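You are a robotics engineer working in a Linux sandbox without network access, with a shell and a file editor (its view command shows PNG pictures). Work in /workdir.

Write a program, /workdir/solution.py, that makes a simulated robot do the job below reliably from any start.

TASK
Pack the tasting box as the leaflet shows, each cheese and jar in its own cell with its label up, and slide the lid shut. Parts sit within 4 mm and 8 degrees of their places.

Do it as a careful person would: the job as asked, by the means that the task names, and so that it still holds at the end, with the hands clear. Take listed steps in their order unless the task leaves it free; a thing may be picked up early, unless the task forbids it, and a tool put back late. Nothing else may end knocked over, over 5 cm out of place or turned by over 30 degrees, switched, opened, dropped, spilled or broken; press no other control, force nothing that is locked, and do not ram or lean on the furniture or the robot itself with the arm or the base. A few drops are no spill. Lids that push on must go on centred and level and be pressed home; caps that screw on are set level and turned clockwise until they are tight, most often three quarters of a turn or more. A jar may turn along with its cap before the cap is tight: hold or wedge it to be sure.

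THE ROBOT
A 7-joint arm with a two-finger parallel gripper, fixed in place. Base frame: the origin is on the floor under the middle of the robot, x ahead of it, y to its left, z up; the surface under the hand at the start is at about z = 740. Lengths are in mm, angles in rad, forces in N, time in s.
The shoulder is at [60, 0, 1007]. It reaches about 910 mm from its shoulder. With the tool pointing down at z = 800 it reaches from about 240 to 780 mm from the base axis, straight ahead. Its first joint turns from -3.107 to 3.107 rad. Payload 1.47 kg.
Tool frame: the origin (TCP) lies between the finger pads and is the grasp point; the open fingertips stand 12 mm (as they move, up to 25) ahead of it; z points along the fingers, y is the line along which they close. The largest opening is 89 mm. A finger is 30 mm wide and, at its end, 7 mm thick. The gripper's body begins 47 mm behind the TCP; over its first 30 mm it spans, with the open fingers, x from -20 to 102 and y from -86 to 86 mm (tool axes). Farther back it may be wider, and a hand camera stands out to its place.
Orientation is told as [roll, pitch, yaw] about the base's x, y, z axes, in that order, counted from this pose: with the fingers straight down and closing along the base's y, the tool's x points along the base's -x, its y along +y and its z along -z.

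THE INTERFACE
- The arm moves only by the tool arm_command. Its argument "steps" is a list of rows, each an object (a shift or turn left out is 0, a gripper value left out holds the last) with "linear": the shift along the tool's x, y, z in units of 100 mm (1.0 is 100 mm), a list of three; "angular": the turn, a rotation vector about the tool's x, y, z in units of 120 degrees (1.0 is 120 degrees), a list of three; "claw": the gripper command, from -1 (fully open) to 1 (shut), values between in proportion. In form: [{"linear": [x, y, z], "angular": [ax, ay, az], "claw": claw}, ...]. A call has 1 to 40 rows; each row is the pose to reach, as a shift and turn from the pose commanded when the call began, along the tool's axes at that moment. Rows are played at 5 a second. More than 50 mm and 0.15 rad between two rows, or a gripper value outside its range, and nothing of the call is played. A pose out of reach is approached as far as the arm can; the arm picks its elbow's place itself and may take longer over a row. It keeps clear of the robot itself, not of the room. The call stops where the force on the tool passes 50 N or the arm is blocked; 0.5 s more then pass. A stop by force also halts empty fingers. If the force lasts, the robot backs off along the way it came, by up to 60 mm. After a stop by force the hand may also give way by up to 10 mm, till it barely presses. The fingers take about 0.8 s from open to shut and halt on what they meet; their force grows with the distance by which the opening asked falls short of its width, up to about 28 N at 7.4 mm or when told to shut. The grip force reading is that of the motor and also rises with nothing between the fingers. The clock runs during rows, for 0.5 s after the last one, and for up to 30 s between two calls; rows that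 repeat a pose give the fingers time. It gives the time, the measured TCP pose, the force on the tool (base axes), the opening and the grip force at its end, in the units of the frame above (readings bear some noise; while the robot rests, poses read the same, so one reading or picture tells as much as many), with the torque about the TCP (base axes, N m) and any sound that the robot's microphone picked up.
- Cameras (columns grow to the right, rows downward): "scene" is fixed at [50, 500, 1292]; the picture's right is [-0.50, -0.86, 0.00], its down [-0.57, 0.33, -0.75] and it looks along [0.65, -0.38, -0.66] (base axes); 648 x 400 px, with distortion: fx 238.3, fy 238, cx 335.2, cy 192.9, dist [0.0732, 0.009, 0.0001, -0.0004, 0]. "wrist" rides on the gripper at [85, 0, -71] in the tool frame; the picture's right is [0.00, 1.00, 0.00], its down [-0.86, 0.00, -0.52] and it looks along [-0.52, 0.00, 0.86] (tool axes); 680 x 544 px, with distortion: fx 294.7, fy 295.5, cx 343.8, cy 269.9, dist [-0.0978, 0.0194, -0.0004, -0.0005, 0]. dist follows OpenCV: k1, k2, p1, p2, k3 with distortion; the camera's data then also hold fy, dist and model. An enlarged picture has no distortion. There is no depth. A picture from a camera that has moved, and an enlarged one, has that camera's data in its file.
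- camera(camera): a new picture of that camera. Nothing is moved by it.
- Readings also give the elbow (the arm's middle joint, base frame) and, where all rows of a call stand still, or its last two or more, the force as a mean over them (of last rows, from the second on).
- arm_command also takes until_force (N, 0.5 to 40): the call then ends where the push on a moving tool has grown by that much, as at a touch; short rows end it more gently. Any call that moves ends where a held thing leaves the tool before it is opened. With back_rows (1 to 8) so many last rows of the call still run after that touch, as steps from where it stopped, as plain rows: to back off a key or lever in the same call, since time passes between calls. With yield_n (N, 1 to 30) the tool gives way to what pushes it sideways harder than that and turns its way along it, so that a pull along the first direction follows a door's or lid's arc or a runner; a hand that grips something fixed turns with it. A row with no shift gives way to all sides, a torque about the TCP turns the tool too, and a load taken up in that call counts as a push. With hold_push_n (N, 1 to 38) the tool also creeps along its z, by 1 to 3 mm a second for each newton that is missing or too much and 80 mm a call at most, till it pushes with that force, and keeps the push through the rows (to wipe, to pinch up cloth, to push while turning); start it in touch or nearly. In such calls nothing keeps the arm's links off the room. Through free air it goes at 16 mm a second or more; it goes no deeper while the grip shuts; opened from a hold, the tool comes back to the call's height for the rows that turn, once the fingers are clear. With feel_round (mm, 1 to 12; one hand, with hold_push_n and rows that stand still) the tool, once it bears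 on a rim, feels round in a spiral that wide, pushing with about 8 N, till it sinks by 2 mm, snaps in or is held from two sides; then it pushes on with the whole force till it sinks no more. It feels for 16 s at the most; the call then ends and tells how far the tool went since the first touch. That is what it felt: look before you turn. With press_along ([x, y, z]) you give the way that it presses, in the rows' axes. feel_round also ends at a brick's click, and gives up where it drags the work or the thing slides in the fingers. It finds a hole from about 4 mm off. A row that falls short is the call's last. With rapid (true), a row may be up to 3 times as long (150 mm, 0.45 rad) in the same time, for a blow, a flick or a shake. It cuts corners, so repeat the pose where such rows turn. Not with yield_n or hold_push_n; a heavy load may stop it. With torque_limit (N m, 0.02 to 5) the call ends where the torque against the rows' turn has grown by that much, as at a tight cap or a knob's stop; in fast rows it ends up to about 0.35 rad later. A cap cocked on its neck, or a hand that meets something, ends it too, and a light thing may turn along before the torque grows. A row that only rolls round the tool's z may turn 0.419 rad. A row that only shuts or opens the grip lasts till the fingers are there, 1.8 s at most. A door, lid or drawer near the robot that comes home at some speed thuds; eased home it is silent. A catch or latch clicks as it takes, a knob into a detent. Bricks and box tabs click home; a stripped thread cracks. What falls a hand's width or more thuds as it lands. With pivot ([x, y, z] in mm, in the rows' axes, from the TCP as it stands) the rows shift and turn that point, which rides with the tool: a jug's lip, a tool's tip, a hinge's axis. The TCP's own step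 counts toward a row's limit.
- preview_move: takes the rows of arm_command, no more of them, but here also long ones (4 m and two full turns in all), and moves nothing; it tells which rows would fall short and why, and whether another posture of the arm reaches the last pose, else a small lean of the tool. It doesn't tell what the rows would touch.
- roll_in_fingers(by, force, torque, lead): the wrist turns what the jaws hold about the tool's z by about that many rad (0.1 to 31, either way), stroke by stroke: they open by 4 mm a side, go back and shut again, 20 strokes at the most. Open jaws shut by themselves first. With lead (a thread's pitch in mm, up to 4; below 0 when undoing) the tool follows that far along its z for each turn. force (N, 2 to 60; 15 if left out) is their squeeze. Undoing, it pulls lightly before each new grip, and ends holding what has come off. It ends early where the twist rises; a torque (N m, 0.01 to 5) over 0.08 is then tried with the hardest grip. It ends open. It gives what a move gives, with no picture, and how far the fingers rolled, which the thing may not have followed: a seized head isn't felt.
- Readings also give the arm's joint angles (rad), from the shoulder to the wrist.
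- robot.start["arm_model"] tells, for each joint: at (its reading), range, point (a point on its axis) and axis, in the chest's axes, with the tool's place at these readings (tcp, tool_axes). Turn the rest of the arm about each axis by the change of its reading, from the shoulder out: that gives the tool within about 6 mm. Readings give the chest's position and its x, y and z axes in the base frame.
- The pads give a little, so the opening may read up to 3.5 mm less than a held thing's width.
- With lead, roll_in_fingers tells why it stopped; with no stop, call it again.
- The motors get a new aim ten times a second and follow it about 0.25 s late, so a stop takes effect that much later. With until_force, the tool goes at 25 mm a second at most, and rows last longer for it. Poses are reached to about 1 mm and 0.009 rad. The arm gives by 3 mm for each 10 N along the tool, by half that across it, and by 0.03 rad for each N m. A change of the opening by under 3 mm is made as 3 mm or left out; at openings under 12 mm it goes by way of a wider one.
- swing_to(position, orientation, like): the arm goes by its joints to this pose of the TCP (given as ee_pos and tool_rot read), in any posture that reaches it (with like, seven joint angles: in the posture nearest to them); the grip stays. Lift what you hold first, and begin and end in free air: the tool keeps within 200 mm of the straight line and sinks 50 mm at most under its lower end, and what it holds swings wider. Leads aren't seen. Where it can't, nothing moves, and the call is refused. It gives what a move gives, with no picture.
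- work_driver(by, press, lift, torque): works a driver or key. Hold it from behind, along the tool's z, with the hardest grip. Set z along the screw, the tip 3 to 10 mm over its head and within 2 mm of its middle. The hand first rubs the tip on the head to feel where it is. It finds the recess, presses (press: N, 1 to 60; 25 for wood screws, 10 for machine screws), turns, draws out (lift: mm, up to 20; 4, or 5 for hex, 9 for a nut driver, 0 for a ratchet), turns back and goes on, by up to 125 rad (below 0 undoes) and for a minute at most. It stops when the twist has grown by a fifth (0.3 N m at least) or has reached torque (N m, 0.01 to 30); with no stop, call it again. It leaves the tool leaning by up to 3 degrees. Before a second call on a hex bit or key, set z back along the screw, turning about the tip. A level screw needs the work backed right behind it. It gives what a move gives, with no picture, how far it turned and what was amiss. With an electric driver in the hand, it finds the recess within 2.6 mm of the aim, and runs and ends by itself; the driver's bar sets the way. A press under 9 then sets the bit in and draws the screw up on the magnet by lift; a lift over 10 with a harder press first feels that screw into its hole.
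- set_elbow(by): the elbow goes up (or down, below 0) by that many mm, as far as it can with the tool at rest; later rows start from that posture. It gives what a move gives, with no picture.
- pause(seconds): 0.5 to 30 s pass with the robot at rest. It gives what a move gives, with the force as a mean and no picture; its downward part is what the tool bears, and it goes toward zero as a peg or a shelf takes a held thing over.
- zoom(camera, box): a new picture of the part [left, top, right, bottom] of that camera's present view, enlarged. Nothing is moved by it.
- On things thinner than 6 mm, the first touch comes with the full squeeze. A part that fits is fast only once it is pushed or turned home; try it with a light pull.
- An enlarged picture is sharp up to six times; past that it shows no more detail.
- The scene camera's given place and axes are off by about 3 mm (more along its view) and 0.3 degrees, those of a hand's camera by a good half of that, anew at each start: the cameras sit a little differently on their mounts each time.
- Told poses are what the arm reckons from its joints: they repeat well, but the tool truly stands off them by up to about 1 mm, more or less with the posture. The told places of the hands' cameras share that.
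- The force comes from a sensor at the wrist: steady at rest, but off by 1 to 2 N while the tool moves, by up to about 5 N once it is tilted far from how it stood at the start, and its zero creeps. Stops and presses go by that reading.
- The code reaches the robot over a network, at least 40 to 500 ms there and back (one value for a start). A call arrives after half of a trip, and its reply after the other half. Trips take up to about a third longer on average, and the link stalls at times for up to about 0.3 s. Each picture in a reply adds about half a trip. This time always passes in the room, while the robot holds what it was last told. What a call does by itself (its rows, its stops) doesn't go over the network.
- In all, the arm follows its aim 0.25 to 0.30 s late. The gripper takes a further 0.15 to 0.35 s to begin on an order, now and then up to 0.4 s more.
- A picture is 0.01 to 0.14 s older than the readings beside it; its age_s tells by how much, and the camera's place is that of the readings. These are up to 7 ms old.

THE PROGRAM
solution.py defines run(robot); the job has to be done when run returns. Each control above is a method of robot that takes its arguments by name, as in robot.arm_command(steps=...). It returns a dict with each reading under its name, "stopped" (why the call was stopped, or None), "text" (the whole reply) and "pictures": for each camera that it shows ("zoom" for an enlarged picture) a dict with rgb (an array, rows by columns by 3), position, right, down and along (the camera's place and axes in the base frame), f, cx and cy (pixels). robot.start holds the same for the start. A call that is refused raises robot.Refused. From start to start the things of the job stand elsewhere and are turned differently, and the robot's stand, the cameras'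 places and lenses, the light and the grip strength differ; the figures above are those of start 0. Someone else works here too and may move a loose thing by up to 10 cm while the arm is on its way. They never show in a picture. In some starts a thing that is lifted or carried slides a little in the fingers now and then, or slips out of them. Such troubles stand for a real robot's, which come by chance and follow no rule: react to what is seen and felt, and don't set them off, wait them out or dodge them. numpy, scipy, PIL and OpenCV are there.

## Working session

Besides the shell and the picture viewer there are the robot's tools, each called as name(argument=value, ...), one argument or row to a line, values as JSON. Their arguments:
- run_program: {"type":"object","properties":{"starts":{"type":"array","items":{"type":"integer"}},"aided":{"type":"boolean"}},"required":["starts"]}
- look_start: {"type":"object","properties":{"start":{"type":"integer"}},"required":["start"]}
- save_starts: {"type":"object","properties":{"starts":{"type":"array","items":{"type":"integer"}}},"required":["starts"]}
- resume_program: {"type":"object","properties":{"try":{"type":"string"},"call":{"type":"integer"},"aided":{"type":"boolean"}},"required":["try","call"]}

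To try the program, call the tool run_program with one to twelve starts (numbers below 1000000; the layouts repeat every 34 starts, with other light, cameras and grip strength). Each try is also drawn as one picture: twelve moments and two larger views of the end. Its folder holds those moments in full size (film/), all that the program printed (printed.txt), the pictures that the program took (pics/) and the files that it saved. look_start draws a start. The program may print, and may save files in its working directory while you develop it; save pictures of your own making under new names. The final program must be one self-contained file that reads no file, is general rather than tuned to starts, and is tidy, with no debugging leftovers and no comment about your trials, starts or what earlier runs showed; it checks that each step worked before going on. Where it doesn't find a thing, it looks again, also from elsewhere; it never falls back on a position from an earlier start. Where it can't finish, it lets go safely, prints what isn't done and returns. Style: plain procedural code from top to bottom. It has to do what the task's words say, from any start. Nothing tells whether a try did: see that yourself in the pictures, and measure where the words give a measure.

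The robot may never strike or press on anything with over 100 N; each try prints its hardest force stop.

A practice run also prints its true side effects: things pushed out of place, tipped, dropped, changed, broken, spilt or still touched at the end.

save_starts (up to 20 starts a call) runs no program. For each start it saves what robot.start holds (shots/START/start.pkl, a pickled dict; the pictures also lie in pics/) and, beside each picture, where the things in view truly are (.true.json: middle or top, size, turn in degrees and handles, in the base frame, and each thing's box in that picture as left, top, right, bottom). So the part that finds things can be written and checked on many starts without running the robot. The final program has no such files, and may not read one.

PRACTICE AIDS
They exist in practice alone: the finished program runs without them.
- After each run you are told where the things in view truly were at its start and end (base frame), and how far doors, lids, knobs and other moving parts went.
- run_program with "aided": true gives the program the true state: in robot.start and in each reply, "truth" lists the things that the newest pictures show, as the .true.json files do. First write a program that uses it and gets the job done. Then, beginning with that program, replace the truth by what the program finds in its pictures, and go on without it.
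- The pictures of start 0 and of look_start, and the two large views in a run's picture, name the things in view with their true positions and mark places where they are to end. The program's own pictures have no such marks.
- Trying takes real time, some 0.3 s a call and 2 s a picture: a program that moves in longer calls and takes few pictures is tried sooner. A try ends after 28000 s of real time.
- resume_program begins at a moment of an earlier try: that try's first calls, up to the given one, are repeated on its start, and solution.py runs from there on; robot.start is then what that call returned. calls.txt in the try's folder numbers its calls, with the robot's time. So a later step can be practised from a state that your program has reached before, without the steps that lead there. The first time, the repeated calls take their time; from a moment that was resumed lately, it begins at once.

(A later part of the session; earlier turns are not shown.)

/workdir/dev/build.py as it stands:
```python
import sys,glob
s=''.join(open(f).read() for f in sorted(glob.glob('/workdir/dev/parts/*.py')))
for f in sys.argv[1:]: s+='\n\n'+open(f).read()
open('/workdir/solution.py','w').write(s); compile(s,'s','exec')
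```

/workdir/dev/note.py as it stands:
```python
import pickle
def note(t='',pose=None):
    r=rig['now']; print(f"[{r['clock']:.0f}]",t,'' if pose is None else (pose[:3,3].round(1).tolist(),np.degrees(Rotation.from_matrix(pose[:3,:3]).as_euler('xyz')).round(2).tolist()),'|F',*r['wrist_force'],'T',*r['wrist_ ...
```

```bash
cd /workdir && cat dev/parts/d_look.py dev/parts/e_take.py
```

```text
# ---------------------------------------------------------------- looking

def photo():
    return prepare(call("camera", camera="wrist")["pictures"]["wrist"], opening())


def photo_of(name):
    """A wrist picture, enlarged to take in a thing and a margin round it."""
    lens = rig["lens"]
    local = apply(inv(tool() @ rig["mount"]) @ world[name], corners(grown(SHAPES[name]["hull"], 12)))
    ideal = (local[:, :2] / np.maximum(local[:, 2:], 10)).clip(-1.4, 1.4)
    bent = ideal * (1 + lens["dist"][0] * np.sum(ideal ** 2, axis=1, keepdims=True))
    pixels, size = bent * lens["f"] + (lens["cx"], lens["cy"]), np.array(lens["rgb"].shape[1::-1])
    half = max(np.max(np.ptp(pixels, axis=0) / size) * 0.5 + 0.02, 0.1) * size
    if half[0] > 0.42 * size[0]:
        return photo()
    middle = np.clip((pixels.min(0) + pixels.max(0)) / 2, half, size - half)
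    box = [int(round(v)) for v in (*(middle - half), *(middle + half))]
    return prepare(call("zoom", camera="wrist", box=box)["pictures"]["zoom"], opening())


def survey_view(bearing, radius):
    travel(from_polar([radius, bearing, 1200, 0, 0, -0.49]))
    return without([photo()], [rig["held"]])[0]


def table_at(pics, bearing):
    """Whether the pictures show table within reach at this bearing."""
    grid = np.array([[from_polar([r, bearing + b, 0, 0, 0, 0])[:2, 3] for r in range(350, 800, 15)]
                     for b in np.linspace(-0.1, 0.1, 9)])
    return mean_map(pics, grid, "table", 0, 0.3).mean() > 0.25


def survey(attempt=0):
    """Pictures from high above, over all of the table that the arm can reach; each attempt looks from elsewhere."""
    first, radius = polar(tool())[1] + 0.27 * attempt, 370 + 40 * attempt
    pics = [survey_view(first, radius)]
    for way in 1, -1:
        bearing = first + 0.55 * way
        while abs(bearing) < 2.6 and table_at(pics, bearing + 0.05 * way):
            pics.append(survey_view(bearing, radius))
            bearing += 0.55 * way
    return pics


def table_middle(pics):
    grid = map_grid(SHOULDER, 900)[::8, ::8]
    table = grid[mean_map(pics, grid, "table", 0) > 0.5]
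    if len(table) == 0:
        raise RuntimeError("no table is in sight")
    return table.mean(0)


def look_round(needed):
    """Find anew whatever lies about on the table, until the needed things are among it. Gives the pictures."""
    for attempt in range(3):
        pics, found = survey(attempt), []
        for name in "box", "leaflet", "lid", *PLAN:
            if name in rig["packed"] or name == rig["held"]:
                continue
            pose, quality = find(without(pics, found), name, table_middle(pics), 750)
            if name == "box" and name in world:
                pose, quality = max((pose, quality - 0.1), fit(without(pics, rig["packed"]), name, world[name], ON_TABLE),
                                    key=lambda result: result[1])
            note(f"found {name} {quality:.2f}", pose) if quality < 0.45 else 0
            if quality > 0.27:
                found.append(name)
                put(name, pose)
        missing = [name for name in needed if name not in found]
        if not missing:
            return pics
    raise RuntimeError("not to be seen: " + ", ".join(missing))


def put(name, pose):
    """Note where a thing is; what has been packed goes along with the box."""
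    if name == "box":
        for part in rig["packed"]:
            world[part] = pose @ inv(world["box"]) @ world[part]
    world[name] = pose


def freedom_of(name):
    if name in GOODS:
        return STANDING
    return LOOSE if name == "lid" else ON_TABLE


def spot(name, pics):
    """Measure a thing in these pictures; gives whether they show it about where it was."""
    hidden = [*rig["packed"], rig["held"]] if name == "box" else []
    pose, quality = fit(without(pics, hidden), name, world[name], freedom_of(name))
    note(f"spot {name} q {quality:.2f} moved {apart(pose, world[name]):.1f}", pose) if quality < 0.6 or apart(pose, world[name]) > 2.5 else 0
    if quality > 0.45:
        put(name, pose)
    return quality > 0.45


def find_again(name):
    """Look for a thing that isn't where it was: nearby first, then all over the table."""
    travel(above(tool(), max(TABLE + 290 - tool()[2, 3], 0)))
    beside = [other for other in world if other != name and other not in rig["packed"]]
    pose, quality = find(without([photo()], beside), name, world[name][:2, 3], 300)
    note(f"find again {name} q {quality:.2f}", pose)
    if quality > 0.5:
        put(name, pose)
    else:
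        look_round([name])


def views_of_box(height):
    """Upright poses above the box that the arm can take, the last joint's turn rising."""
    radius, bearing = polar(world["box"] @ DOWN)[:2]
    poses = [from_polar([np.clip(radius, 280, 620), bearing, TABLE + height, twist, 0, 0])
             for twist in np.linspace(-2.4, 2.4, 13)]
    return [pose for pose in poses if clearance(apply(pose, hand_points(FULL_OPEN))) > 25] or views_of_box(height + 40)


def view_box():
    """Measure the box from above, finding it again if need be. Gives the picture."""
    for _ in range(5):
        travel(min(views_of_box(215), key=lambda pose: angle_between(pose, tool())))
        before, pic = world["box"], photo_of("box")
        if not spot("box", [pic]):
            find_again("box")
        elif apart(before, world["box"]) < 8:
            return pic
    raise RuntimeError("the box can't be measured")


def check_open_end(pic):
    """Turn the box's frame round if the picture shows its low end at the other side."""
    ways = [fit([pic], "box", world["box"] @ turn(z=flip), LOOSE, (4, 2, 1.2))[1] for flip in (0, np.pi)]
    note(f"ends {ways[0]:.2f} {ways[1]:.2f}") if ways[0] < ways[1] + 0.08 else 0
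    if ways[1] > ways[0]:
        world["box"] = world["box"] @ turn(z=np.pi)


def sight_box_all_round():
    """The box's corners as the camera sees them from four sides; None if the box moved meanwhile."""
    check_open_end(view_box())
    poses, sightings = views_of_box(250), []
    for k in np.unique(np.linspace(0, len(poses) - 1, 4).round().astype(int)):
        travel(poses[k])
        before, pic = world["box"], photo_of("box")
        if not spot("box", [pic]) or apart(before, world["box"]) > 7:
            return None
        free, _ = fit([pic], "box", world["box"], LOOSE, (4, 2, 1.2))
        sightings.append((pic["told"], apply(inv(eye(pic)) @ free, corners(SHAPES["box"]["hull"]))))
    return sightings


def calibrate():
    """Learn how the wrist camera really sits on its mount."""
    sightings = sight_box_all_round() or sight_box_all_round() or sight_box_all_round()
    if not sightings:
        raise RuntimeError("the box can't be measured from all sides")

    def errors(x):
        mount, box = nudged(np.eye(4), x[:6]), nudged(world["box"], x[6:])
        target = apply(box, corners(SHAPES["box"]["hull"]))
        misses = [(apply(told @ mount, seen) - target).ravel() for told, seen in sightings]
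        return np.concatenate([*misses, x / [1.5, 1.5, 1.5, 0.002, 0.002, 0.002, 9, 9, 0.2, 0.002, 0.002, 0.1]])

    world["box"][2, 3] = TABLE
    result = least_squares(errors, np.zeros(12), x_scale=[1, 1, 1, 0.01, 0.01, 0.01] * 2)
    note(f"calibrated {result.x[:3].round(1).tolist()} rms {np.std(result.fun[:-12]):.2f} n {len(sightings)}")
    rig["mount error"] = nudged(np.eye(4), result.x[:6])
    world["box"] = nudged(world["box"], result.x[6:] * (1, 1, 0, 0, 0, 1))


def room_map(pics):
    """A grid over the table and each cell's distance from all that is neither bare table nor the box."""
    grid = map_grid(world["box"][:2, 3], 660)
    points = np.dstack([grid, np.full(grid.shape[:2], TABLE + 10)])
    maps, from_box = class_maps(without(pics, ["box"]), grid, "table", 0), gap_to("box", points)
    bare = np.nan_to_num(maps).max(0) > 0.3
    bare |= ~np.isfinite(maps).any(0) & (from_box < 80)
    bare = cv2.morphologyEx(cv2.medianBlur(bare.astype(np.uint8), 3), cv2.MORPH_OPEN, np.ones((7, 7), np.uint8))
    for name in world:
        if name not in ("box", rig["held"], *rig["packed"]):
            bare[gap_to(name, points) < 2] = 0
    bare[from_box < 8] = 1
    return grid, cv2.distanceTransform(np.pad(bare, 1), cv2.DIST_L2, 5)[1:-1, 1:-1] * CELL


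def room_at(room, points):
    grid, distances = room
    cells = ((points[..., :2] - grid[0, 0]) / CELL).round().astype(int).clip(0, len(grid) - 1)
    return distances[cells[..., 1], cells[..., 0]]


# ---------------------------------------------------------------- taking hold and letting go

def grip_facts(name):
    """The width of the part that is gripped and the height on the thing that the fingertips reach down to."""
    if name in GOODS:
        return 2 * GOODS[name][1], 33.0 if "jar" in name else 26.0
    return {"box": (8.0, 50.5), "lid": (16.0, 6.5)}.get(name, (4.0, 16.0))


def grasps(name):
    """Ways to hold a thing: tool poses in its own frame, each with its lean about the closing line."""
    width, level = grip_facts(name)
    if name in GOODS:
        seats = [inv(turn(*rotvec(world[name]))) @ turn(z=yaw_of(world["box"]) + yaw)
                 for yaw in np.arange(0, 2 * np.pi, np.pi / 12)]
    elif name == "lid":
        seats = [shift(HANDLE_X) @ turn(z=yaw) for yaw in (np.pi / 2, -np.pi / 2)]
    elif name == "box":
        walls = [shift(x, y) for x in (0, -60, 60) for y in (66, -66)] + [flat_pose(-96, 0, 0, np.pi / 2)]
        seats = [wall @ turn(z=yaw) for wall in walls for yaw in (0, np.pi)]
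    else:
        seats = [turn(z=yaw) @ shift(x) for yaw in (np.pi / 2, -np.pi / 2) for x in (22, -22)]
    for lean in np.arange(0, 0.9, 0.1):
        tip = level + 16 * np.sin(lean) * {"box": 1, "lid": 1}.get(name, -0.3 if name in GOODS else 0.6)
        for seat in seats:
            yield lean, seat @ shift(z=tip) @ turn(y=lean) @ DOWN @ shift(z=-finger_tip(width))


def in_box(name):
    return name != "box" and gap_to("box", apply(world[name], [(0, 0, 10)]))[0] < 0


def approach_opening(name):
    return grip_facts(name)[0] + (7 if in_box(name) else 16)


def plan_grasp(name, suits=lambda hold: True):
    """The most upright grasp within reach that has room for the fingers, in the thing's frame."""
    points = hand_points(approach_opening(name))
    best = (-np.inf, None)
    for lean, hold in grasps(name):
        pose = world[name] @ hold
        if 3 * 12 - 100 * lean < best[0] or min(reach_margin(pose), reach_margin(raised(pose, 60))) < 0:
            continue
        room = min(clearance(apply(raised(pose, lift), points), [name], True) for lift in (0, 12, 25, 50, 110))
        score = 3 * min(room, 12) - 100 * lean - 60 * (not suits(hold)) - 2 * abs(polar(pose)[3])
        if room > -0.5 and score > best[0]:
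            best = (score, hold)
    return best[1]


def reach_down(name, hold):
    """Look at a thing and come down round it with open fingers; gives whether it is between them."""
    planned, pics, wide = world[name], [], approach_opening(name)
    if opening() < 80:
        grip(FULL_OPEN)
    for height in {"box": (140,), "lid": (170, 70)}.get(name, (100,)):
        travel(above(world[name] @ hold, height))
        pics.append(photo_of(name))
        if not spot(name, pics):
            find_again(name)
            return False
        if apart(planned, world[name]) > 15 or angle_between(planned, world[name]) > 0.3:
            return False
    planned, goal = world[name], world[name] @ hold
    near = raised(goal, 46 if in_box(name) else 28)
    line(near, 20, 3, width=wide)
    settle(near)
    if not line(goal, 5, until_force=5):
        pose, quality = fit(without([photo()], rig["packed"] if name == "box" else []), name, planned, freedom_of(name), (6, 3, 1.5))
        note(f"between {name} q {quality:.2f}", inv(planned) @ pose) if quality < 0.6 or apart(pose, planned) > 1.5 else 0
        if quality > 0.35 and apart(pose, planned) < 4:
            return True
    note(f"missed {name}")
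    route([raised(tool(), 30), above(tool(), 80)], 15)
    return False


def take(name, plan=plan_grasp):
    """Grip a thing where it is; tries again if it has moved or the grip misses."""
    width = grip_facts(name)[0]
    for _ in range(8):
        hold = plan(name)
        if hold is None:
            raise RuntimeError(f"there is no way to grip the {name}")
        note(f"take {name} {polar(world[name] @ hold).round(2).tolist()}")
        if not reach_down(name, hold):
            continue
        grip(0 if width < 20 else width - 8)
        if abs(opening() - width + 0.5) < (3.5 if name in GOODS else 1.8):
            centred = shift(y=-apply(inv(tool()) @ world[name], hold[:3, 3])[1] * (name != "box"))
            rig.update({"held": name, "in hand": centred @ inv(tool()) @ world[name], "aim": tool()})
            return
        note("bad grip")
        grip(approach_opening(name))
        route([raised(tool(), 30), above(tool(), 80)], 15)
    raise RuntimeError(f"the {name} can't be gripped")


def lift(by):
    """Raise what has been gripped; gives whether it is still held."""
    route([raised(rig["aim"], 4), raised(rig["aim"], 10), raised(rig["aim"], 30), above(rig["aim"], by)], 14, 0)
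    return still_held()


def still_held():
    """Whether the fingers still hold their thing; if not, it is taken to lie below them."""
    name = rig["held"]
    if name and opening() < max(grip_facts(name)[0] - 4.5, 1.8):
        note(f"LOST {name}", tool() @ rig["in hand"])
        pose = tool() @ rig["in hand"]
        world[name], rig["held"] = flat_pose(pose[0, 3], pose[1, 3], TABLE, yaw_of(pose)), None
    return rig["held"] is not None


def measure_in_hand(pic):
    """See how the held thing sits in the fingers; gives whether it shows there."""
    name = rig["held"]
    freedom = {"cheese": (9, 9, 6, 0.05, 0.05, 1e-4), "jar": (9, 9, 6, 0.003, 0.003, 1e-4),
               "divider": (9, 9, 0.3, 0.003, 0.003, 0.1)}[name.split()[1]]
    pose, quality = fit([pic], name, pic["tool"] @ rig["in hand"], np.array(freedom), (8, 4, 2, 1))
    seen = inv(pic["tool"]) @ pose
    note(f"in hand {name} q {quality:.2f} shift {(seen - rig['in hand'])[:3, 3].round(1)} turn {np.degrees(rotvec(seen @ inv(rig['in hand']))).round(1)}") if quality < 0.6 or apart(seen, rig["in hand"]) > 1.5 else 0
    if quality > 0.4:
        rig["in hand"] = seen
    return quality > 0.4


def tool_for(pose):
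    """The tool pose that puts the held thing at this pose."""
    return pose @ inv(rig["in hand"])


def held_pose():
    return tool() @ rig["in hand"]


def let_go(rests_at, rise=70):
    """Open the fingers a little and draw the hand up and away."""
    name, rig["held"] = rig["held"], None
    put(name, rests_at)
    grip(grip_facts(name)[0] + (7 if name in GOODS else 10))
    clear = raised(rig["aim"], 12) @ shift(z=-18)
    route([raised(rig["aim"], 4), clear, above(clear, rise - 30)], 14, 2)


def set_on_table(pics):
    """Stand the held thing upright on a bare spot of the table that the upright hand reaches."""
    name, room = rig["held"], room_map(pics)
    spots = np.dstack([room[0], np.full(room[0].shape[:2], TABLE)])[::5, ::5].reshape(-1, 3)
    radius = np.hypot(*(spots[:, :2] - SHOULDER[:2]).T)
    needs = np.hypot(*SHAPES[name]["hull"][1:4:2]) + 18
    spots = spots[(np.minimum(room_at(room, spots), gap_to("box", spots)) > needs) & (radius > 320) & (radius < 660)]
    points, yaws = hand_points(opening() + 8), sorted(np.arange(-np.pi, np.pi, 0.26), key=abs)
    facing = split_lean(tool())[1] - polar(tool())[1] - split_lean(inv(rig["in hand"]))[1]
    for x, y, z in sorted(spots, key=lambda p: np.linalg.norm(p - held_pose()[:3, 3]))[:60]:
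        for yaw in yaws:
            stand = flat_pose(x, y, z, np.arctan2(y, x - SHOULDER[0]) + facing + yaw)
            goal = tool_for(stand)
            if reach_margin(goal) > 10 and reach_margin(raised(goal, 60)) > 0 and clearance(apply(goal, points), [name]) > 15:
                travel(raised(goal, 56))
                line(raised(goal, 14), 12, 0)
                line(raised(goal, -2), 3, until_force=3)
                if still_held():
                    note("set down", held_pose())
                    let_go(stand)
                return
    raise RuntimeError(f"there is no room to set down the {name}")
```

```bash
cd /workdir && cat dev/parts/f_box.py dev/parts/g_pack.py
```

```text
# ---------------------------------------------------------------- making room round the box

def hand_yaws(name):
    """The two yaws of the tool, in the box's frame, at which the fingers get deepest with this part."""
    across = "cheese" in name and PLAN[name][0] < 0
    return (0, np.pi) if across else (np.pi / 2, -np.pi / 2)


def spare(poses):
    """How much room the hand has to spare at these poses, against its reach and the leaflet."""
    reach = min(reach_margin(pose) for pose in poses)
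    if reach < 0:
        return reach
    points = hand_points(60)
    return min(reach, min(gap_to("leaflet", apply(pose, points)).min() for pose in poses) - 6)


def cell_spare(box, name, yaw):
    return spare([box @ upright(*PLAN[name], z, yaw) for z in (60, 140)])


def runway_spare(box, yaw):
    """The same for the way of the lid's handle, from outside to shut."""
    poses = [box @ upright(x, y, z, yaw) for x, y, z in ((290, 12, 80), (290, 12, 115), (190, 0, 80), (85, 0, 80), (60, 0, 150))]
    lid = apply(box, surface_points((-125, 300, -80, 85, 50, 90), 30))
    return min(spare(poses), gap_to("leaflet", lid).min() + 10)


def box_suits(box, for_lid, margin):
    if for_lid:
        return any(runway_spare(box, yaw) > margin for yaw in (np.pi / 2, -np.pi / 2))
    return all(any(cell_spare(box, name, yaw) > margin for yaw in hand_yaws(name)) for name in reversed(PLAN))


def plan_drag(room, for_lid, margin):
    """The least move over bare table that brings the box to a suitable place: a grasp and the box's poses on the way."""
    start, rim = world["box"], surface_points((-100, 100, -70, 70, 0, 0), 9)
    rim = rim[(np.abs(rim[:, 0]) == 100) | (np.abs(rim[:, 1]) == 70)]
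    holds = [hold for lean, hold in grasps("box") if lean == 0 and spare([start @ hold, raised(start @ hold, 40)]) > 0]
    moves = itertools.product(range(-320, 321, 20), range(-320, 321, 20), np.radians(range(-180, 181, 10)))
    for x, y, yaw in sorted(moves, key=lambda move: np.hypot(*move[:2]) + 110 * abs(move[2])):
        goal = nudged(start, (x, y, 0, 0, 0, yaw))
        if room_at(room, apply(goal, rim)).min() < 12 or not box_suits(goal, for_lid, margin):
            continue
        for corner in (0.5, 0.5), (1, 0), (0, 1):
            shares = np.vstack([np.linspace((0, 0), corner, 30), np.linspace(corner, (1, 1), 30)])
            way = [nudged(start, (a * x, a * y, 0, 0, 0, b * yaw)) for a, b in shares]
            if all(room_at(room, apply(pose, rim)).min() > 4 for pose in way):
                for hold in holds:
                    if spare([pose @ hold for pose in way[::-3]]) > 0:
                        return hold, way[::-3][::-1]
    return None


def make_room(for_lid):
    """Draw the box along the table by a wall, if the arm can't reach its cells or slide its lid where it stands."""
    for _ in range(4):
        if box_suits(world["box"], for_lid, 4):
            return
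        pics = look_round(["box"]) + [view_box()]
        room, start = room_map(pics), world["box"]
        plan = plan_drag(room, for_lid, 25) or plan_drag(room, for_lid, 8)
        if plan is None:
            break
        hold, way = plan
        note("drag", inv(start) @ way[-1])
        take("box", lambda name: hold)
        if apart(start, world["box"]) < 8:
            route([raised(tool_for(pose), 0.7) for pose in way], 8, 2)
        let_go(flat_pose(*held_pose()[:2, 3], TABLE, yaw_of(held_pose())))
        view_box()
    if not box_suits(world["box"], for_lid, 0):
        raise RuntimeError("the box can't be brought to where there is room to work")


# ---------------------------------------------------------------- packing

def place_of(name):
    return world["box"] @ shift(*PLAN[name], FLOOR)


def seat_yaw(name):
    """The held part's yaw in the box that leaves the hand the most room."""
    if name in DIVIDERS:
        points = hand_points(14)
        seats = {yaw: tool_for(place_of(name) @ turn(z=yaw)) for yaw in (0, np.pi)}
        return max(seats, key=lambda yaw: min(spare([seats[yaw], raised(seats[yaw], 75)]), 20)
                   + 3 * min(gap_to("box", apply(seats[yaw], points), True).min(), 2) - abs(polar(seats[yaw])[3]))
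    yaw = max(hand_yaws(name), key=lambda yaw: min(cell_spare(world["box"], name, yaw), 20)
              - abs(polar(world["box"] @ upright(0, 0, 0, yaw))[3]))
    return yaw - split_lean(inv(rig["in hand"]))[1]


def review():
    """Measure the box and the held part in one picture; gives whether the box is still where it was."""
    before, pic = world["box"], photo()
    measure_in_hand(pic)
    return spot("box", [pic]) and apart(before, world["box"]) < 5 and angle_between(before, world["box"]) < 0.05


def hover(name):
    """Bring the held part over its place; gives its yaw in the box, or None if it is lost on the way."""
    for _ in range(5):
        yaw = seat_yaw(name)
        travel(tool_for(raised(place_of(name), 78) @ turn(z=yaw)))
        if not still_held():
            return None
        if review():
            return yaw
        view_box()
        if not box_suits(world["box"], False, 0):
            set_on_table(look_round(["box"]))
            make_room(False)
            return None
    raise RuntimeError("the box can't be measured")


def height_in_box():
    return held_pose()[2, 3] - TABLE - FLOOR


def lower_divider(name, yaw, attempt):
    """Askew between the walls, then straight and down into its slot; gives whether it got far enough to let go."""
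    seat = place_of(name) @ turn(z=yaw)
    aside = 1.2 * np.array([(0, 0), (1, 1), (-1, -1), (1, -1), (-1, 1)][attempt % 5])
    settle(tool_for(seat @ flat_pose(0, 0, 70, 0.3)))
    if not line(tool_for(seat @ flat_pose(0, 0, 42, 0.3)), 5, 0, until_force=4):
        line(tool_for(seat @ shift(*aside, 40)), 4)
        settle(tool_for(seat @ shift(*aside, 40)))
        if review():
            line(tool_for(place_of(name) @ turn(z=yaw) @ shift(*aside, -1.5)), 3, until_force=8)
            note("divider down", inv(place_of(name)) @ held_pose())
            return height_in_box() < 22
    return False


def lower_goods(name, yaw):
    """As deep into its cell as the fingers get; gives whether it is there and may be let go."""
    floor = WEB_TOP + 1 if "jar" in name else (SILL if PLAN[name][0] > 0 else RIM) + 1.5
    for first in True, False, False:
        seat = place_of(name) @ turn(z=yaw)
        tips = apply(tool_for(seat), corners(finger_slabs(opening())[0]))[:, 2].min() - TABLE
        height = max(floor - tips, 0.3)
        if first:
            settle(tool_for(raised(seat, 66)))
        if line(tool_for(raised(seat, height)), 5, until_force=4) and height_in_box() > height + 7:
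            return False
        if not still_held() or not review():
            return False
        note("goods down", inv(place_of(name)) @ held_pose())
        miss = np.hypot(*(held_pose() - place_of(name))[:2, 3])
        if miss < (2 if "jar" in name else 0.8):
            return True
        rig["aim"] = shift(*(tool() - rig["aim"])[:3, 3]) @ rig["aim"]
    return miss < 2.5


def press_divider(name, yaw):
    """Press a divider home with the fingertips; gives whether it ends level with the long one."""
    top = world["box"] @ upright(*PLAN[name], WEB_TOP + finger_tip(0), yaw)
    line(raised(top, 45), 15, 3, width=0)
    line(raised(top, -3), 4, until_force=12)
    note("pressed", inv(top) @ tool())
    level = tool()[2, 3] < top[2, 3] + 1.5
    line(raised(top, 75), 15, 2, width=40)
    return level


def deliver(name):
    """Put the held part in its place; gives whether it was let go there."""
    for attempt in range(6):
        yaw = hover(name)
        if yaw is None:
            return False
        if lower_divider(name, yaw, attempt) if name in DIVIDERS else lower_goods(name, yaw):
            proud, hand_yaw = height_in_box() > 1.5, split_lean(inv(world["box"]) @ tool())[1]
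            let_go(place_of(name) @ turn(z=yaw), 60 if name in GOODS else 85)
            if name in DIVIDERS and proud:
                press_divider(name, hand_yaw)
            return True
        if not still_held():
            return False
        line(raised(rig["aim"], max(78 - height_in_box(), 0)), 8)
    raise RuntimeError(f"the {name} doesn't go into its place")


def misplaced_by(name, pic):
    """How far a part sits from its place, as a share of what is allowed; None if it doesn't show there."""
    start = place_of(name) @ turn(z=yaw_of(inv(world["box"]) @ world[name]))
    pose, quality = fit([pic], name, start, freedom_of(name))
    off = inv(place_of(name)) @ pose
    note(f"sits {name} q {quality:.2f}", off)
    if quality < 0.45:
        return None
    world[name] = pose
    askew = abs(wrap(2 * yaw_of(off))) / 2 if name in DIVIDERS else 0
    return max(np.hypot(*off[:2, 3]) / 4, askew / np.radians(8))


def fetch(name):
    """Lift a part, held upright unless it is a divider; gives whether it is in the hand."""
    hold = plan_grasp(name)
    if name in GOODS and hold is not None and np.linalg.norm(split_lean(hold)[0]) > 0.05 and not in_box(name):
        pics = look_round([name])
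        take(name)
        if lift(58):
            set_on_table(pics)
    take(name)
    return lift(76 if in_box(name) else 58)


def pack(name):
    """Put one part in its place and see that it sits there."""
    for _ in range(6):
        if not (fetch(name) and deliver(name)):
            continue
        pic = photo()
        if not spot("box", [pic]):
            pic = view_box()
        error = misplaced_by(name, pic)
        if error is None:
            error = misplaced_by(name, view_box())
        if error is None:
            find_again(name)
        elif error < 0.6 or "cheese" in name:
            rig["packed"].append(name)
            return
    raise RuntimeError(f"the {name} doesn't stay in its place")


def check_packing():
    """Look over all the goods; sets right the jars that have shifted and gives what is still amiss."""
    pic = view_box()
    for name in GOODS:
        error = misplaced_by(name, pic)
        if "jar" in name and error is not None and error > 0.75:
            rig["packed"].remove(name)
            pack(name)
            pic = view_box()
    return [name for name in GOODS if (misplaced_by(name, pic) or 9) > 1]
```

```bash
cd /workdir && cat dev/parts/h_lid.py dev/parts/z_run.py; ls; ls runs
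```

```text
# ---------------------------------------------------------------- the lid

def runway_hold():
    """The upright grasp of the lid with which the hand has the most room to slide it in."""
    holds = [hold for lean, hold in grasps("lid") if lean == 0]
    return max(holds, key=lambda hold: runway_spare(world["box"], split_lean(hold)[1]))


def rim_pose(hold):
    """Where the lid can lie askew on the box's rim, set down with this grasp and taken up for sliding."""
    for yaw in 0.2, -0.2, 0.7, -0.7, 1.2, -1.2:
        pose = world["box"] @ flat_pose(-25, 0, RIM, yaw)
        hands = [raised(pose @ grasp, up) for grasp in (hold, runway_hold()) for up in (0, 40)]
        if spare(hands) > 0 and gap_to("leaflet", apply(pose, surface_points(SHAPES["lid"]["hull"], 20))).min() > 8:
            return pose
    return None


def lay_on_rim():
    """Lay the held lid on the box, where it lies level and can be gripped true."""
    for _ in range(5):
        pose = rim_pose(inv(rig["in hand"]))
        if pose is None:
            break
        before = world["box"]
        travel(tool_for(raised(pose, 30)))
        if not still_held():
            return
        if spot("box", [photo()]) and apart(before, world["box"]) < 8:
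            pose = world["box"] @ inv(before) @ pose
            line(tool_for(raised(pose, 10)), 8, 0)
            line(tool_for(raised(pose, -3)), 2, until_force=3)
            note("laid", inv(pose) @ held_pose())
            if still_held():
                let_go(pose)
            return
        find_again("box")
    set_on_table(look_round(["box"]))


def on_rim():
    lid = inv(world["box"]) @ world["lid"]
    return np.hypot(*lid[:2, 3]) < 70 and abs(lid[2, 3] - RIM) < 4 and tilt_of(lid) < 0.04


def nose_at(x, y, z, yaw=0.0, pitch=0.0):
    """The tool pose that puts the middle of the lid's front edge here in the box."""
    return tool_for(world["box"] @ flat_pose(x, y, z, yaw) @ turn(y=pitch) @ shift(95.5))


def feel():
    """The push against the lid's nose, and the moment with which the nose is held down."""
    reply = call("pause", seconds=1.0)
    return np.array([np.dot(reply["wrist_force"], world["box"][:3, 0]), -np.dot(reply["wrist_torque"], world["box"][:3, 1])])


def start_lid():
    """Lead the lid's nose into the grooves, one corner ahead of the other; gives whether it is in."""
    dip, askew = -0.006, 0.087
    route([raised(rig["aim"], 9), nose_at(99.5, -7, RIM + 9, askew, dip)], 16, 2)
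    settle(rig["aim"])
    note("nose", inv(world["box"]) @ held_pose() @ shift(-95.5))
    free = feel()
    route([nose_at(99.5, -7, SILL + 3, askew, dip)], 4, 0)
    route([nose_at(99.5, -7, SILL - 1, askew, dip), nose_at(99.5, 0, SILL - 1, askew, dip)], 2, 0)
    route([nose_at(96, 0, SILL - 1, askew, dip), nose_at(88, 0, SILL - 1, 0, dip)], 1.2, 0)
    line(nose_at(76, 0, SILL - 0.5, 0, dip), 3)
    pushed = (feel() - free)[0]
    line(nose_at(76, 0, SILL + 4.5), 2)
    held_down = (feel() - free)[1]
    note(f"entry push {pushed:.2f} held down {held_down:.3f}")
    return still_held() and pushed < 1.0 and held_down > 0.08


def slide_home():
    line(nose_at(70, 0, SILL + 0.5), 3, 0)
    line(nose_at(-84, 0, SILL + 0.5), 8, 0)
    line(nose_at(LID_HOME - 95.5 - 2, 0, SILL + 0.5), 1.5, 2)
    let_go(world["box"] @ shift(LID_HOME, 0, SILL))


def lid_gap():
    """How far the lid stands open; None if it doesn't show in the grooves."""
    pic = view_box()
    pose, quality = fit([pic], "lid", world["box"] @ shift(LID_HOME, 0, SILL), ON_TABLE)
    lid = inv(world["box"]) @ pose
    note(f"lid q {quality:.2f}", lid)
    if quality < 0.3 or abs(lid[1, 3]) > 2.5:
        return None
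    world["lid"] = pose
    return lid[0, 3] - LID_HOME


def shut_lid():
    for _ in range(7):
        if not on_rim():
            make_room(True)
            take("lid", lambda name: plan_grasp(name, lambda hold: rim_pose(hold) is not None))
            if lift(70):
                lay_on_rim()
            continue
        pic = photo_of("lid")
        if not spot("box", without([pic], ["lid"])):
            note("box not seen under lid")
        take("lid", lambda name: runway_hold())
        if not on_rim():
            lay_on_rim()
        elif start_lid():
            slide_home()
            gap = lid_gap()
            if gap is not None and gap < 2:
                return
            raise RuntimeError("lid not shut")
        elif rig["held"]:
            route([nose_at(76, 0, SILL + 0.5), nose_at(118, 0, SILL + 0.5), nose_at(118, 0, RIM + 30)], 6)
            lay_on_rim()
    raise RuntimeError("the lid doesn't go into its grooves")


# ---------------------------------------------------------------- the job

def begin(robot):
    rig.clear()
    world.clear()
    rig.update(robot=robot, now=robot.start, lens=robot.start["pictures"]["wrist"], held=None, packed=[])
    rig.update({"aim": tool(), "mount": inv(tool()) @ told_camera(rig["lens"]), "mount error": np.eye(4)})
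    line(raised(tool(), max(TABLE + 410 - tool()[2, 3], 0)), 40, 0)


def run(robot):
    begin(robot)
    try:
        look_round(["box", "leaflet", "lid", *PLAN])
        calibrate()
        for name in PLAN:
            make_room(False)
            pack(name)
        amiss = check_packing()
        shut_lid()
        print("done", amiss)
    except (RuntimeError, robot.Refused) as trouble:
        print("FAILED", trouble)
        note("state")
        photo()
dev
pics
runs
shots
solution.py
start0
002_start1
004_start0
005_start14
006_start6
007_start0
007_start1
007_start10
007_start11
007_start2
007_start3
007_start4
007_start5
007_start6
007_start7
007_start8
007_start9
008_start20
009_start29
010_start29
011_start29
012_start29
013_start29
```

```bash
cd /workdir && python3 dev/build.py dev/note.py
```

```text
(no output)
```

run_program(
  starts=[29,7],
)

```text
start 29: the program ran to its end; ended at 540 s after 291 calls; force stops 0; side effects: none; picture: runs/014_start29/film.png
truly, at the start (base frame, mm): open tasting box middle [470.0, 145.0, 773.0], turned -79.0 degrees; cross divider middle [531.0, 422.0, 761.0], turned -97.0 degrees; cross divider middle [524.0, 363.0, 761.0], turned -97.0 degrees; baby chilli cheese middle [399.0, 457.0, 760.0], turned 82.0 degrees; mini fig jam jar middle [531.0, 536.0, 762.0], turned 56.0 degrees; baby nettle cheese middle [288.0, 412.0, 760.0], turned -34.0 degrees; baby young cheese middle [297.0, 181.0, 760.0], turned 104.0 degrees; mini mustard jar middle [423.0, 544.0, 762.0], turned -111.0 degrees; baby old cheese middle [353.0, 316.0, 760.0], turned -1.0 degrees; sliding box lid middle [422.0, -107.0, 758.0], turned -16.0 degrees
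truly, at the end (base frame, mm): open tasting box middle [476.0, 140.0, 773.0], turned -80.0 degrees; sliding box lid middle [476.0, 136.0, 803.0], turned -80.0 degrees; leaflet middle [750.0, 77.0, 873.0], turned -93.0 degrees; divider block middle [527.0, 393.0, 748.0], turned -97.0 degrees; lid rest middle [386.0, -212.0, 747.0], turned -83.0 degrees
.6, -0.0], [0.0, -0.0, 124.95]) |F -0.7 -0.2 0.1 T 0.03 -0.11 0.01 w 58.0 0.0  
[443] sits nettle cheese q 0.77 ([2.1, -2.0, 0.0], [-0.0, 0.0, 34.4]) |F -0.7 -0.2 0.1 T 0.03 -0.11 0.01 w 58.0 0.0  
[443] sits young cheese q 0.83 ([-3.4, -0.6, 0.0], [0.0, 0.0, 140.03]) |F -0.7 -0.2 0.1 T 0.03 -0.11 0.01 w 58.0 0.0  
[443] sits old cheese q 0.88 ([-5.3, 3.2, 0.0], [-0.0, 0.0, 49.83]) |F -0.7 -0.2 0.1 T 0.03 -0.11 0.01 w 58.0 0.0  
[443] sits fig jar q 0.78 ([-1.0, -0.1, 0.0], [0.0, 0.0, 106.83]) |F -0.7 -0.2 0.1 T 0.03 -0.11 0.01 w 58.0 0.0  
[443] sits mustard jar q 0.98 ([-0.4, 0.0, 0.0], [-0.0, 0.0, 35.18]) |F -0.7 -0.2 0.1 T 0.03 -0.11 0.01 w 58.0 0.0  
[443] sits chilli cheese q 0.85 ([7.6, 1.6, -0.0], [0.0, -0.0, 124.95]) |F -0.7 -0.2 0.1 T 0.03 -0.11 0.01 w 58.0 0.0  
[443] sits nettle cheese q 0.77 ([2.1, -2.0, 0.0], [-0.0, 0.0, 34.4]) |F -0.7 -0.2 0.1 T 0.03 -0.11 0.01 w 58.0 0.0  
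[443] sits young cheese q 0.83 ([-3.4, -0.6, 0.0], [0.0, 0.0, 140.03]) |F -0.7 -0.2 0.1 T 0.03 -0.11 0.01 w 58.0 0.0  
[443] sits old cheese q 0.88 ([-5.3, 3.2, 0.0], [-0.0, 0.0, 49.83]) |F -0.7 -0.2 0.1 T 0.03 -0.11 0.01 w 58.0 0.0  
[443] sits fig jar q 0.78 ([-1.0, -0.1, 0.0], [0.0, 0.0, 106.83]) |F -0.7 -0.2 0.1 T 0.03 -0.11 0.01 w 58.0 0.0  
[443] sits mustard jar q 0.98 ([-0.4, 0.0, 0.0], [-0.0, 0.0, 35.18]) |F -0.7 -0.2 0.1 T 0.03 -0.11 0.01 w 58.0 0.0  
[443] take lid [465.23, -0.28, 781.49, -1.57, -0.13, 0.0]  |F -0.7 -0.2 0.1 T 0.03 -0.11 0.01 w 58.0 0.0  
[476] stop stopped in row 5: the force on the tool changed by as much as was asked; the commanded pose now lies on the row's line, as far along as the tool got  |F -1.1 -0.3 0.8 T 0.12 -0.15 0.05 w 16.0 28.2 stopped in row 5: the force on the tool changed by as much a 
[476] laid ([0.6, 0.2, 5.7], [0.11, 0.3, 0.03]) |F -1.1 -0.3 0.8 T 0.12 -0.15 0.05 w 16.0 28.2 stopped in row 5: the force on the tool changed by as much a 
[479] take lid [491.09, 0.22, 837.09, 0.66, -0.0, 0.0]  |F -0.8 -0.3 0.2 T 0.05 -0.12 0.01 w 26.0 0.1  
[499] between lid q 0.61 ([-0.8, 1.4, -0.9], [2.71, 1.34, -0.33]) |F -0.9 0.0 0.3 T 0.0 -0.14 0.02 w 31.9 0.1  
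[508] nose ([99.8, -7.5, 75.3], [-0.12, -0.26, 5.21]) |F -0.8 0.0 -0.5 T -0.04 -0.14 0.02 w 16.0 27.8  
[525] entry push -0.00 held down 0.122  |F -1.0 -0.1 -1.0 T -0.15 -0.17 -0.02 w 16.0 28.0  
[540] lid q 0.44 ([3.5, -10.1, 54.0], [0.0, 0.0, -0.05]) |F -0.9 -0.2 0.2 T 0.02 -0.15 0.01 w 26.0 0.0  
FAILED lid not shut
[540] state  |F -0.9 -0.2 0.2 T 0.02 -0.15 0.01 w 26.0 0.0

start 7: the program ran to its end; ended at 717 s after 386 calls; force stops 0; side effects: none; picture: runs/014_start7/film.png
truly, at the start (base frame, mm): open tasting box middle [634.0, 89.0, 773.0], turned -108.0 degrees; cross divider middle [525.0, 376.0, 761.0], turned -87.0 degrees; cross divider middle [528.0, 316.0, 761.0], turned -87.0 degrees; baby chilli cheese middle [441.0, 516.0, 760.0], turned 56.0 degrees; mini fig jam jar middle [480.0, 142.0, 762.0], turned 113.0 degrees; baby nettle cheese middle [411.0, 309.0, 760.0], turned -67.0 degrees; baby young cheese middle [679.0, 478.0, 760.0], turned 132.0 degrees; mini mustard jar middle [480.0, 645.0, 762.0], turned 98.0 degrees; baby old cheese middle [412.0, 19.0, 760.0], turned 134.0 degrees; sliding box lid middle [617.0, -170.0, 759.0], turned -178.0 degrees; divider block middle [527.0, 346.0, 748.0], turned -87.0 degrees
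truly, at the end (base frame, mm): open tasting box middle [680.0, 49.0, 773.0], turned -87.0 degrees; cross divider middle [681.0, 18.0, 760.0], turned -88.0 degrees; cross divider middle [678.0, 81.0, 760.0], turned -86.0 degrees; baby chilli cheese middle [706.0, 115.0, 765.0], turned 104.0 degrees; mini fig jam jar middle [711.0, 52.0, 767.0], turned 106.0 degrees; baby nettle cheese middle [514.0, 170.0, 760.0], turned 154.0 degrees; baby young cheese middle [679.0, 478.0, 760.0], turned 132.0 degrees; mini mustard jar middle [480.0, 645.0, 762.0], turned 98.0 degrees; baby old cheese middle [412.0, 19.0, 760.0], turned 134.0 degrees; sliding box lid middle [617.0, -170.0, 759.0], turned -178.0 degrees
7.4  
[506] goods down ([-0.3, -1.8, -0.6], [-0.02, 0.06, 77.7]) |F -0.4 -0.6 -0.4 T 0.07 -0.06 -0.01 w 43.2 27.4  
[511] sits fig jar q 0.69 ([-1.3, -1.3, 0.0], [0.0, -0.0, 77.94]) |F 0.0 -0.5 0.6 T 0.07 -0.01 -0.01 w 50.6 0.1  
[538] drag ([-3.3, -59.9, 0.0], [-0.0, 0.0, -0.0]) |F -0.3 -0.8 0.6 T 0.1 -0.05 -0.01 w 50.6 0.1  
[538] take box [615.26, 0.07, 815.36, 1.56, 0.0, -0.0]  |F -0.3 -0.8 0.6 T 0.1 -0.05 -0.01 w 50.6 0.1  
[565] take chilli cheese [642.66, 0.94, 788.51, -0.1, -0.0, 0.0]  |F -0.5 -0.7 0.8 T 0.09 -0.09 -0.01 w 17.6 0.0  
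[601] in hand chilli cheese q 0.71 shift [-5.5 -1.   3.3] turn [ 2.2 -2.3  0.1]  |F -0.4 -0.5 0.3 T 0.07 -0.07 0.0 w 47.4 17.5  
[601] goods down ([5.0, -1.5, 34.2], [-0.32, 3.16, 131.66]) |F -0.4 -0.5 0.3 T 0.07 -0.07 0.0 w 47.4 17.5  
[604] goods down ([1.7, 0.3, 33.1], [0.38, 0.09, 131.54]) |F -0.3 -1.4 -0.4 T 0.0 -0.04 0.01 w 47.4 17.5  
[605] goods down ([1.3, 0.1, 34.3], [0.36, -0.36, 131.51]) |F 0.0 -1.5 0.2 T 0.05 -0.02 0.0 w 47.4 17.5  
[610] sits chilli cheese q 0.85 ([-1.2, -2.3, 0.0], [0.0, 0.0, 131.78]) |F -0.1 -0.5 0.4 T 0.05 -0.02 0.0 w 57.6 0.0  
[610] take nettle cheese [468.4, 0.72, 788.51, 0.12, 0.0, -0.0]  |F -0.1 -0.5 0.4 T 0.05 -0.02 0.0 w 57.6 0.0  
[631] stop stopped in row 6: the held thing left the tool; the commanded pose is now the measured one  |F 0.0 -0.7 0.5 T 0.1 -0.01 0.0 w 42.9 0.1 stopped in row 6: the held thing left the tool; the commande 
[631] LOST nettle cheese ([479.6, 207.1, 806.3], [0.19, 0.21, -15.87]) |F 0.0 -0.7 0.5 T 0.1 -0.01 0.0 w 42.9 0.1 stopped in row 6: the held thing left the tool; the commande 
[631] take nettle cheese [467.91, 0.46, 788.51, 0.12, 0.0, 0.0]  |F 0.0 -0.7 0.5 T 0.1 -0.01 0.0 w 42.9 0.1 stopped in row 6: the held thing left the tool; the commande 
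[635] spot nettle cheese q 0.00 moved 0.0 ([479.6, 207.1, 740.0], [0.0, 0.0, -15.87]) |F -0.4 -0.2 0.5 T 0.03 -0.07 -0.01 w 89.0 0.0  
[638] find again nettle cheese q 0.00 ([513.6, 170.6, 740.0], [0.0, -0.0, 0.0]) |F -0.3 -0.2 0.9 T 0.03 -0.05 0.0 w 89.0 0.0  
[653] found nettle cheese 0.00 ([514.2, 171.5, 740.0], [-0.0, -0.0, 0.0]) |F 0.0 -0.3 0.5 T 0.05 0.02 0.0 w 89.0 0.0  
[678] found nettle cheese 0.00 ([514.2, 171.5, 740.0], [0.0, -0.0, -0.0]) |F 0.1 -0.4 0.5 T 0.08 0.03 0.0 w 89.0 0.0  
[705] found nettle cheese 0.20 ([1064.9, -435.7, 740.0], [0.0, 0.0, -0.0]) |F -0.1 -0.5 0.6 T 0.1 0.01 0.01 w 89.0 0.1  
FAILED not to be seen: nettle cheese
[705] state  |F -0.1 -0.5 0.6 T 0.1 0.01 0.01 w 89.0 0.1
```

```bash
cd /workdir && sed 's/|F.*//' runs/014_start29/printed.txt | cut -c1-170 | head -90
```

```text
[50] calibrated [-0.5, -1.0, -0.3] rms 0.22 n 4  
[50] take first divider [646.32, 0.71, 786.57, -0.82, -0.0, -0.0]  
[63] between first divider q 0.90 ([0.3, -2.4, -0.0], [0.0, -0.0, -0.08]) 
[73] in hand first divider q 0.55 shift [-2.1 -0.5 -0. ] turn [0.  0.  0.6]  
[82] in hand first divider q 0.50 shift [-0.3 -0.2  0. ] turn [-0.  -0.   0.2]  
[87] divider down ([0.3, 0.2, -0.1], [-0.12, -0.01, -179.89]) 
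[91] sits first divider q 0.78 ([-0.2, 0.4, 0.0], [-0.0, 0.0, -179.86]) 
[91] take second divider [605.28, 0.64, 786.57, -0.75, -0.0, -0.0]  
[104] between second divider q 1.00 ([0.3, -2.6, -0.0], [0.0, -0.0, 0.0]) 
[126] in hand second divider q 0.40 shift [-1.1  1.5 -0. ] turn [ 0.   0.  -1.4]  
[130] divider down ([-0.5, -0.2, 0.1], [-0.06, -0.06, 179.95]) 
[134] sits second divider q 0.80 ([-0.3, 0.2, 0.0], [-0.0, 0.0, -179.44]) 
[149] take fig jar [710.28, 0.85, 795.84, 0.13, 0.01, -0.1]  
[193] set down ([356.4, 580.6, 740.0], [0.3, -0.07, 42.93]) 
[197] take fig jar [651.63, 1.1, 796.44, -0.65, 0.0, 0.0]  
[230] stop stopped in row 15: the force on the tool changed by as much as was asked; the commanded pose now lies on the row's line, as far along as the tool got  
[230] in hand fig jar q 0.34 shift [-4.  -0.4  2.9] turn [-0. -0. -0.]  
[230] goods down ([-0.4, -0.3, 0.1], [-0.08, 0.15, 106.97]) 
[235] sits fig jar q 0.67 ([-1.0, 0.0, 0.0], [0.0, -0.0, 106.83]) 
[235] take chilli cheese [570.38, 0.93, 788.51, 0.04, -0.0, -0.0]  
[260] in hand chilli cheese q 0.88 shift [-1.9 -0.6  1.1] turn [ 3.1 -0.2  0. ]  
[268] goods down ([-0.7, 1.1, 33.8], [-0.33, -2.32, 125.21]) 
[269] in hand chilli cheese q 0.83 shift [-1.4 -0.4  1. ] turn [ 0.4 -0.4 -0. ]  
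[269] goods down ([1.3, -0.2, 34.6], [-0.13, 0.6, 125.22]) 
[271] in hand chilli cheese q 0.88 shift [ 2.7  1.1 -2.4] turn [-1.1  0.5  0. ]  
[271] goods down ([-1.9, 1.2, 35.6], [-0.25, -1.16, 125.21]) 
[275] sits chilli cheese q 0.88 ([8.4, 1.2, 0.0], [0.0, 0.0, 124.95]) 
[275] take nettle cheese [471.88, 1.06, 788.51, -0.09, -0.0, -0.0]  
[300] in hand nettle cheese q 0.81 shift [-1.6 -0.1  0.5] turn [ 0.2 -0.4  0. ]  
[307] in hand nettle cheese q 0.44 shift [  1.8 -10.  -12.8] turn [11.3 -9.9  0.1]  
[307] goods down ([-9.5, 0.6, 36.3], [-1.96, 14.97, 33.75]) 
[310] in hand nettle cheese q 0.67 shift [ 0.5  1.8 -2.5] turn [-0.1 -3.4 -0.7]  
[310] spot box q 0.98 moved 4.9 ([476.8, 140.9, 739.7], [-0.01, -0.01, -79.66]) 
[310] goods down ([-4.0, 0.2, 36.7], [-2.86, 2.05, 34.54]) 
[312] in hand nettle cheese q 0.65 shift [ 2.8  1.3 -1. ] turn [-2.   1.6 -0.2]  
[312] spot box q 0.98 moved 2.6 ([477.1, 138.3, 739.7], [-0.01, -0.01, -80.11]) 
[312] goods down ([-3.0, 3.3, 38.3], [0.02, -2.32, 34.64]) 
[316] in hand nettle cheese q 0.62 shift [ 3.7  3.9 -1.6] turn [-5.3  2.2 -0.8]  
[323] goods down ([0.7, -0.2, 44.7], [-0.64, -0.82, 34.34]) 
[327] sits nettle cheese q 0.85 ([1.8, -1.7, 0.0], [-0.0, 0.0, 34.4]) 
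[327] take mustard jar [655.07, 0.98, 796.44, -0.02, -0.0, 0.0]  
[364] goods down ([0.1, -0.3, 1.1], [0.13, -0.09, 35.27]) 
[369] sits mustard jar q 0.91 ([-0.4, 0.0, 0.0], [-0.0, 0.0, 35.18]) 
[369] take young cheese [299.67, 0.65, 788.51, 0.04, -0.0, 0.0]  
[399] goods down ([-0.2, 0.6, 35.8], [-0.3, -0.34, 139.98]) 
[404] sits young cheese q 0.83 ([-3.2, -0.6, 0.0], [-0.0, 0.0, 140.03]) 
[404] take old cheese [432.59, 0.82, 788.51, -0.13, -0.0, 0.0]  
[433] goods down ([0.9, -0.7, 23.5], [-0.68, 0.71, 49.9]) 
[435] goods down ([0.5, -1.1, 25.0], [-0.65, -0.05, 49.86]) 
[436] goods down ([-0.1, 0.8, 24.8], [0.2, 0.01, 49.85]) 
[441] sits old cheese q 0.90 ([-5.9, 3.8, 0.0], [-0.0, 0.0, 49.83]) 
[443] sits chilli cheese q 0.85 ([7.6, 1.6, -0.0], [0.0, -0.0, 124.95]) 
[443] sits nettle cheese q 0.77 ([2.1, -2.0, 0.0], [-0.0, 0.0, 34.4]) 
[443] sits young cheese q 0.83 ([-3.4, -0.6, 0.0], [0.0, 0.0, 140.03]) 
[443] sits old cheese q 0.88 ([-5.3, 3.2, 0.0], [-0.0, 0.0, 49.83]) 
[443] sits fig jar q 0.78 ([-1.0, -0.1, 0.0], [0.0, 0.0, 106.83]) 
[443] sits mustard jar q 0.98 ([-0.4, 0.0, 0.0], [-0.0, 0.0, 35.18]) 
[443] sits chilli cheese q 0.85 ([7.6, 1.6, -0.0], [0.0, -0.0, 124.95]) 
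[443] sits nettle cheese q 0.77 ([2.1, -2.0, 0.0], [-0.0, 0.0, 34.4]) 
[443] sits young cheese q 0.83 ([-3.4, -0.6, 0.0], [0.0, 0.0, 140.03]) 
[443] sits old cheese q 0.88 ([-5.3, 3.2, 0.0], [-0.0, 0.0, 49.83]) 
[443] sits fig jar q 0.78 ([-1.0, -0.1, 0.0], [0.0, 0.0, 106.83]) 
[443] sits mustard jar q 0.98 ([-0.4, 0.0, 0.0], [-0.0, 0.0, 35.18]) 
[443] take lid [465.23, -0.28, 781.49, -1.57, -0.13, 0.0]  
[476] stop stopped in row 5: the force on the tool changed by as much as was asked; the commanded pose now lies on the row's line, as far along as the tool got  
[476] laid ([0.6, 0.2, 5.7], [0.11, 0.3, 0.03]) 
[479] take lid [491.09, 0.22, 837.09, 0.66, -0.0, 0.0]  
[499] between lid q 0.61 ([-0.8, 1.4, -0.9], [2.71, 1.34, -0.33]) 
[508] nose ([99.8, -7.5, 75.3], [-0.12, -0.26, 5.21]) 
[525] entry push -0.00 held down 0.122  
[540] lid q 0.44 ([3.5, -10.1, 54.0], [0.0, 0.0, -0.05]) 
FAILED lid not shut
[540] state  
```

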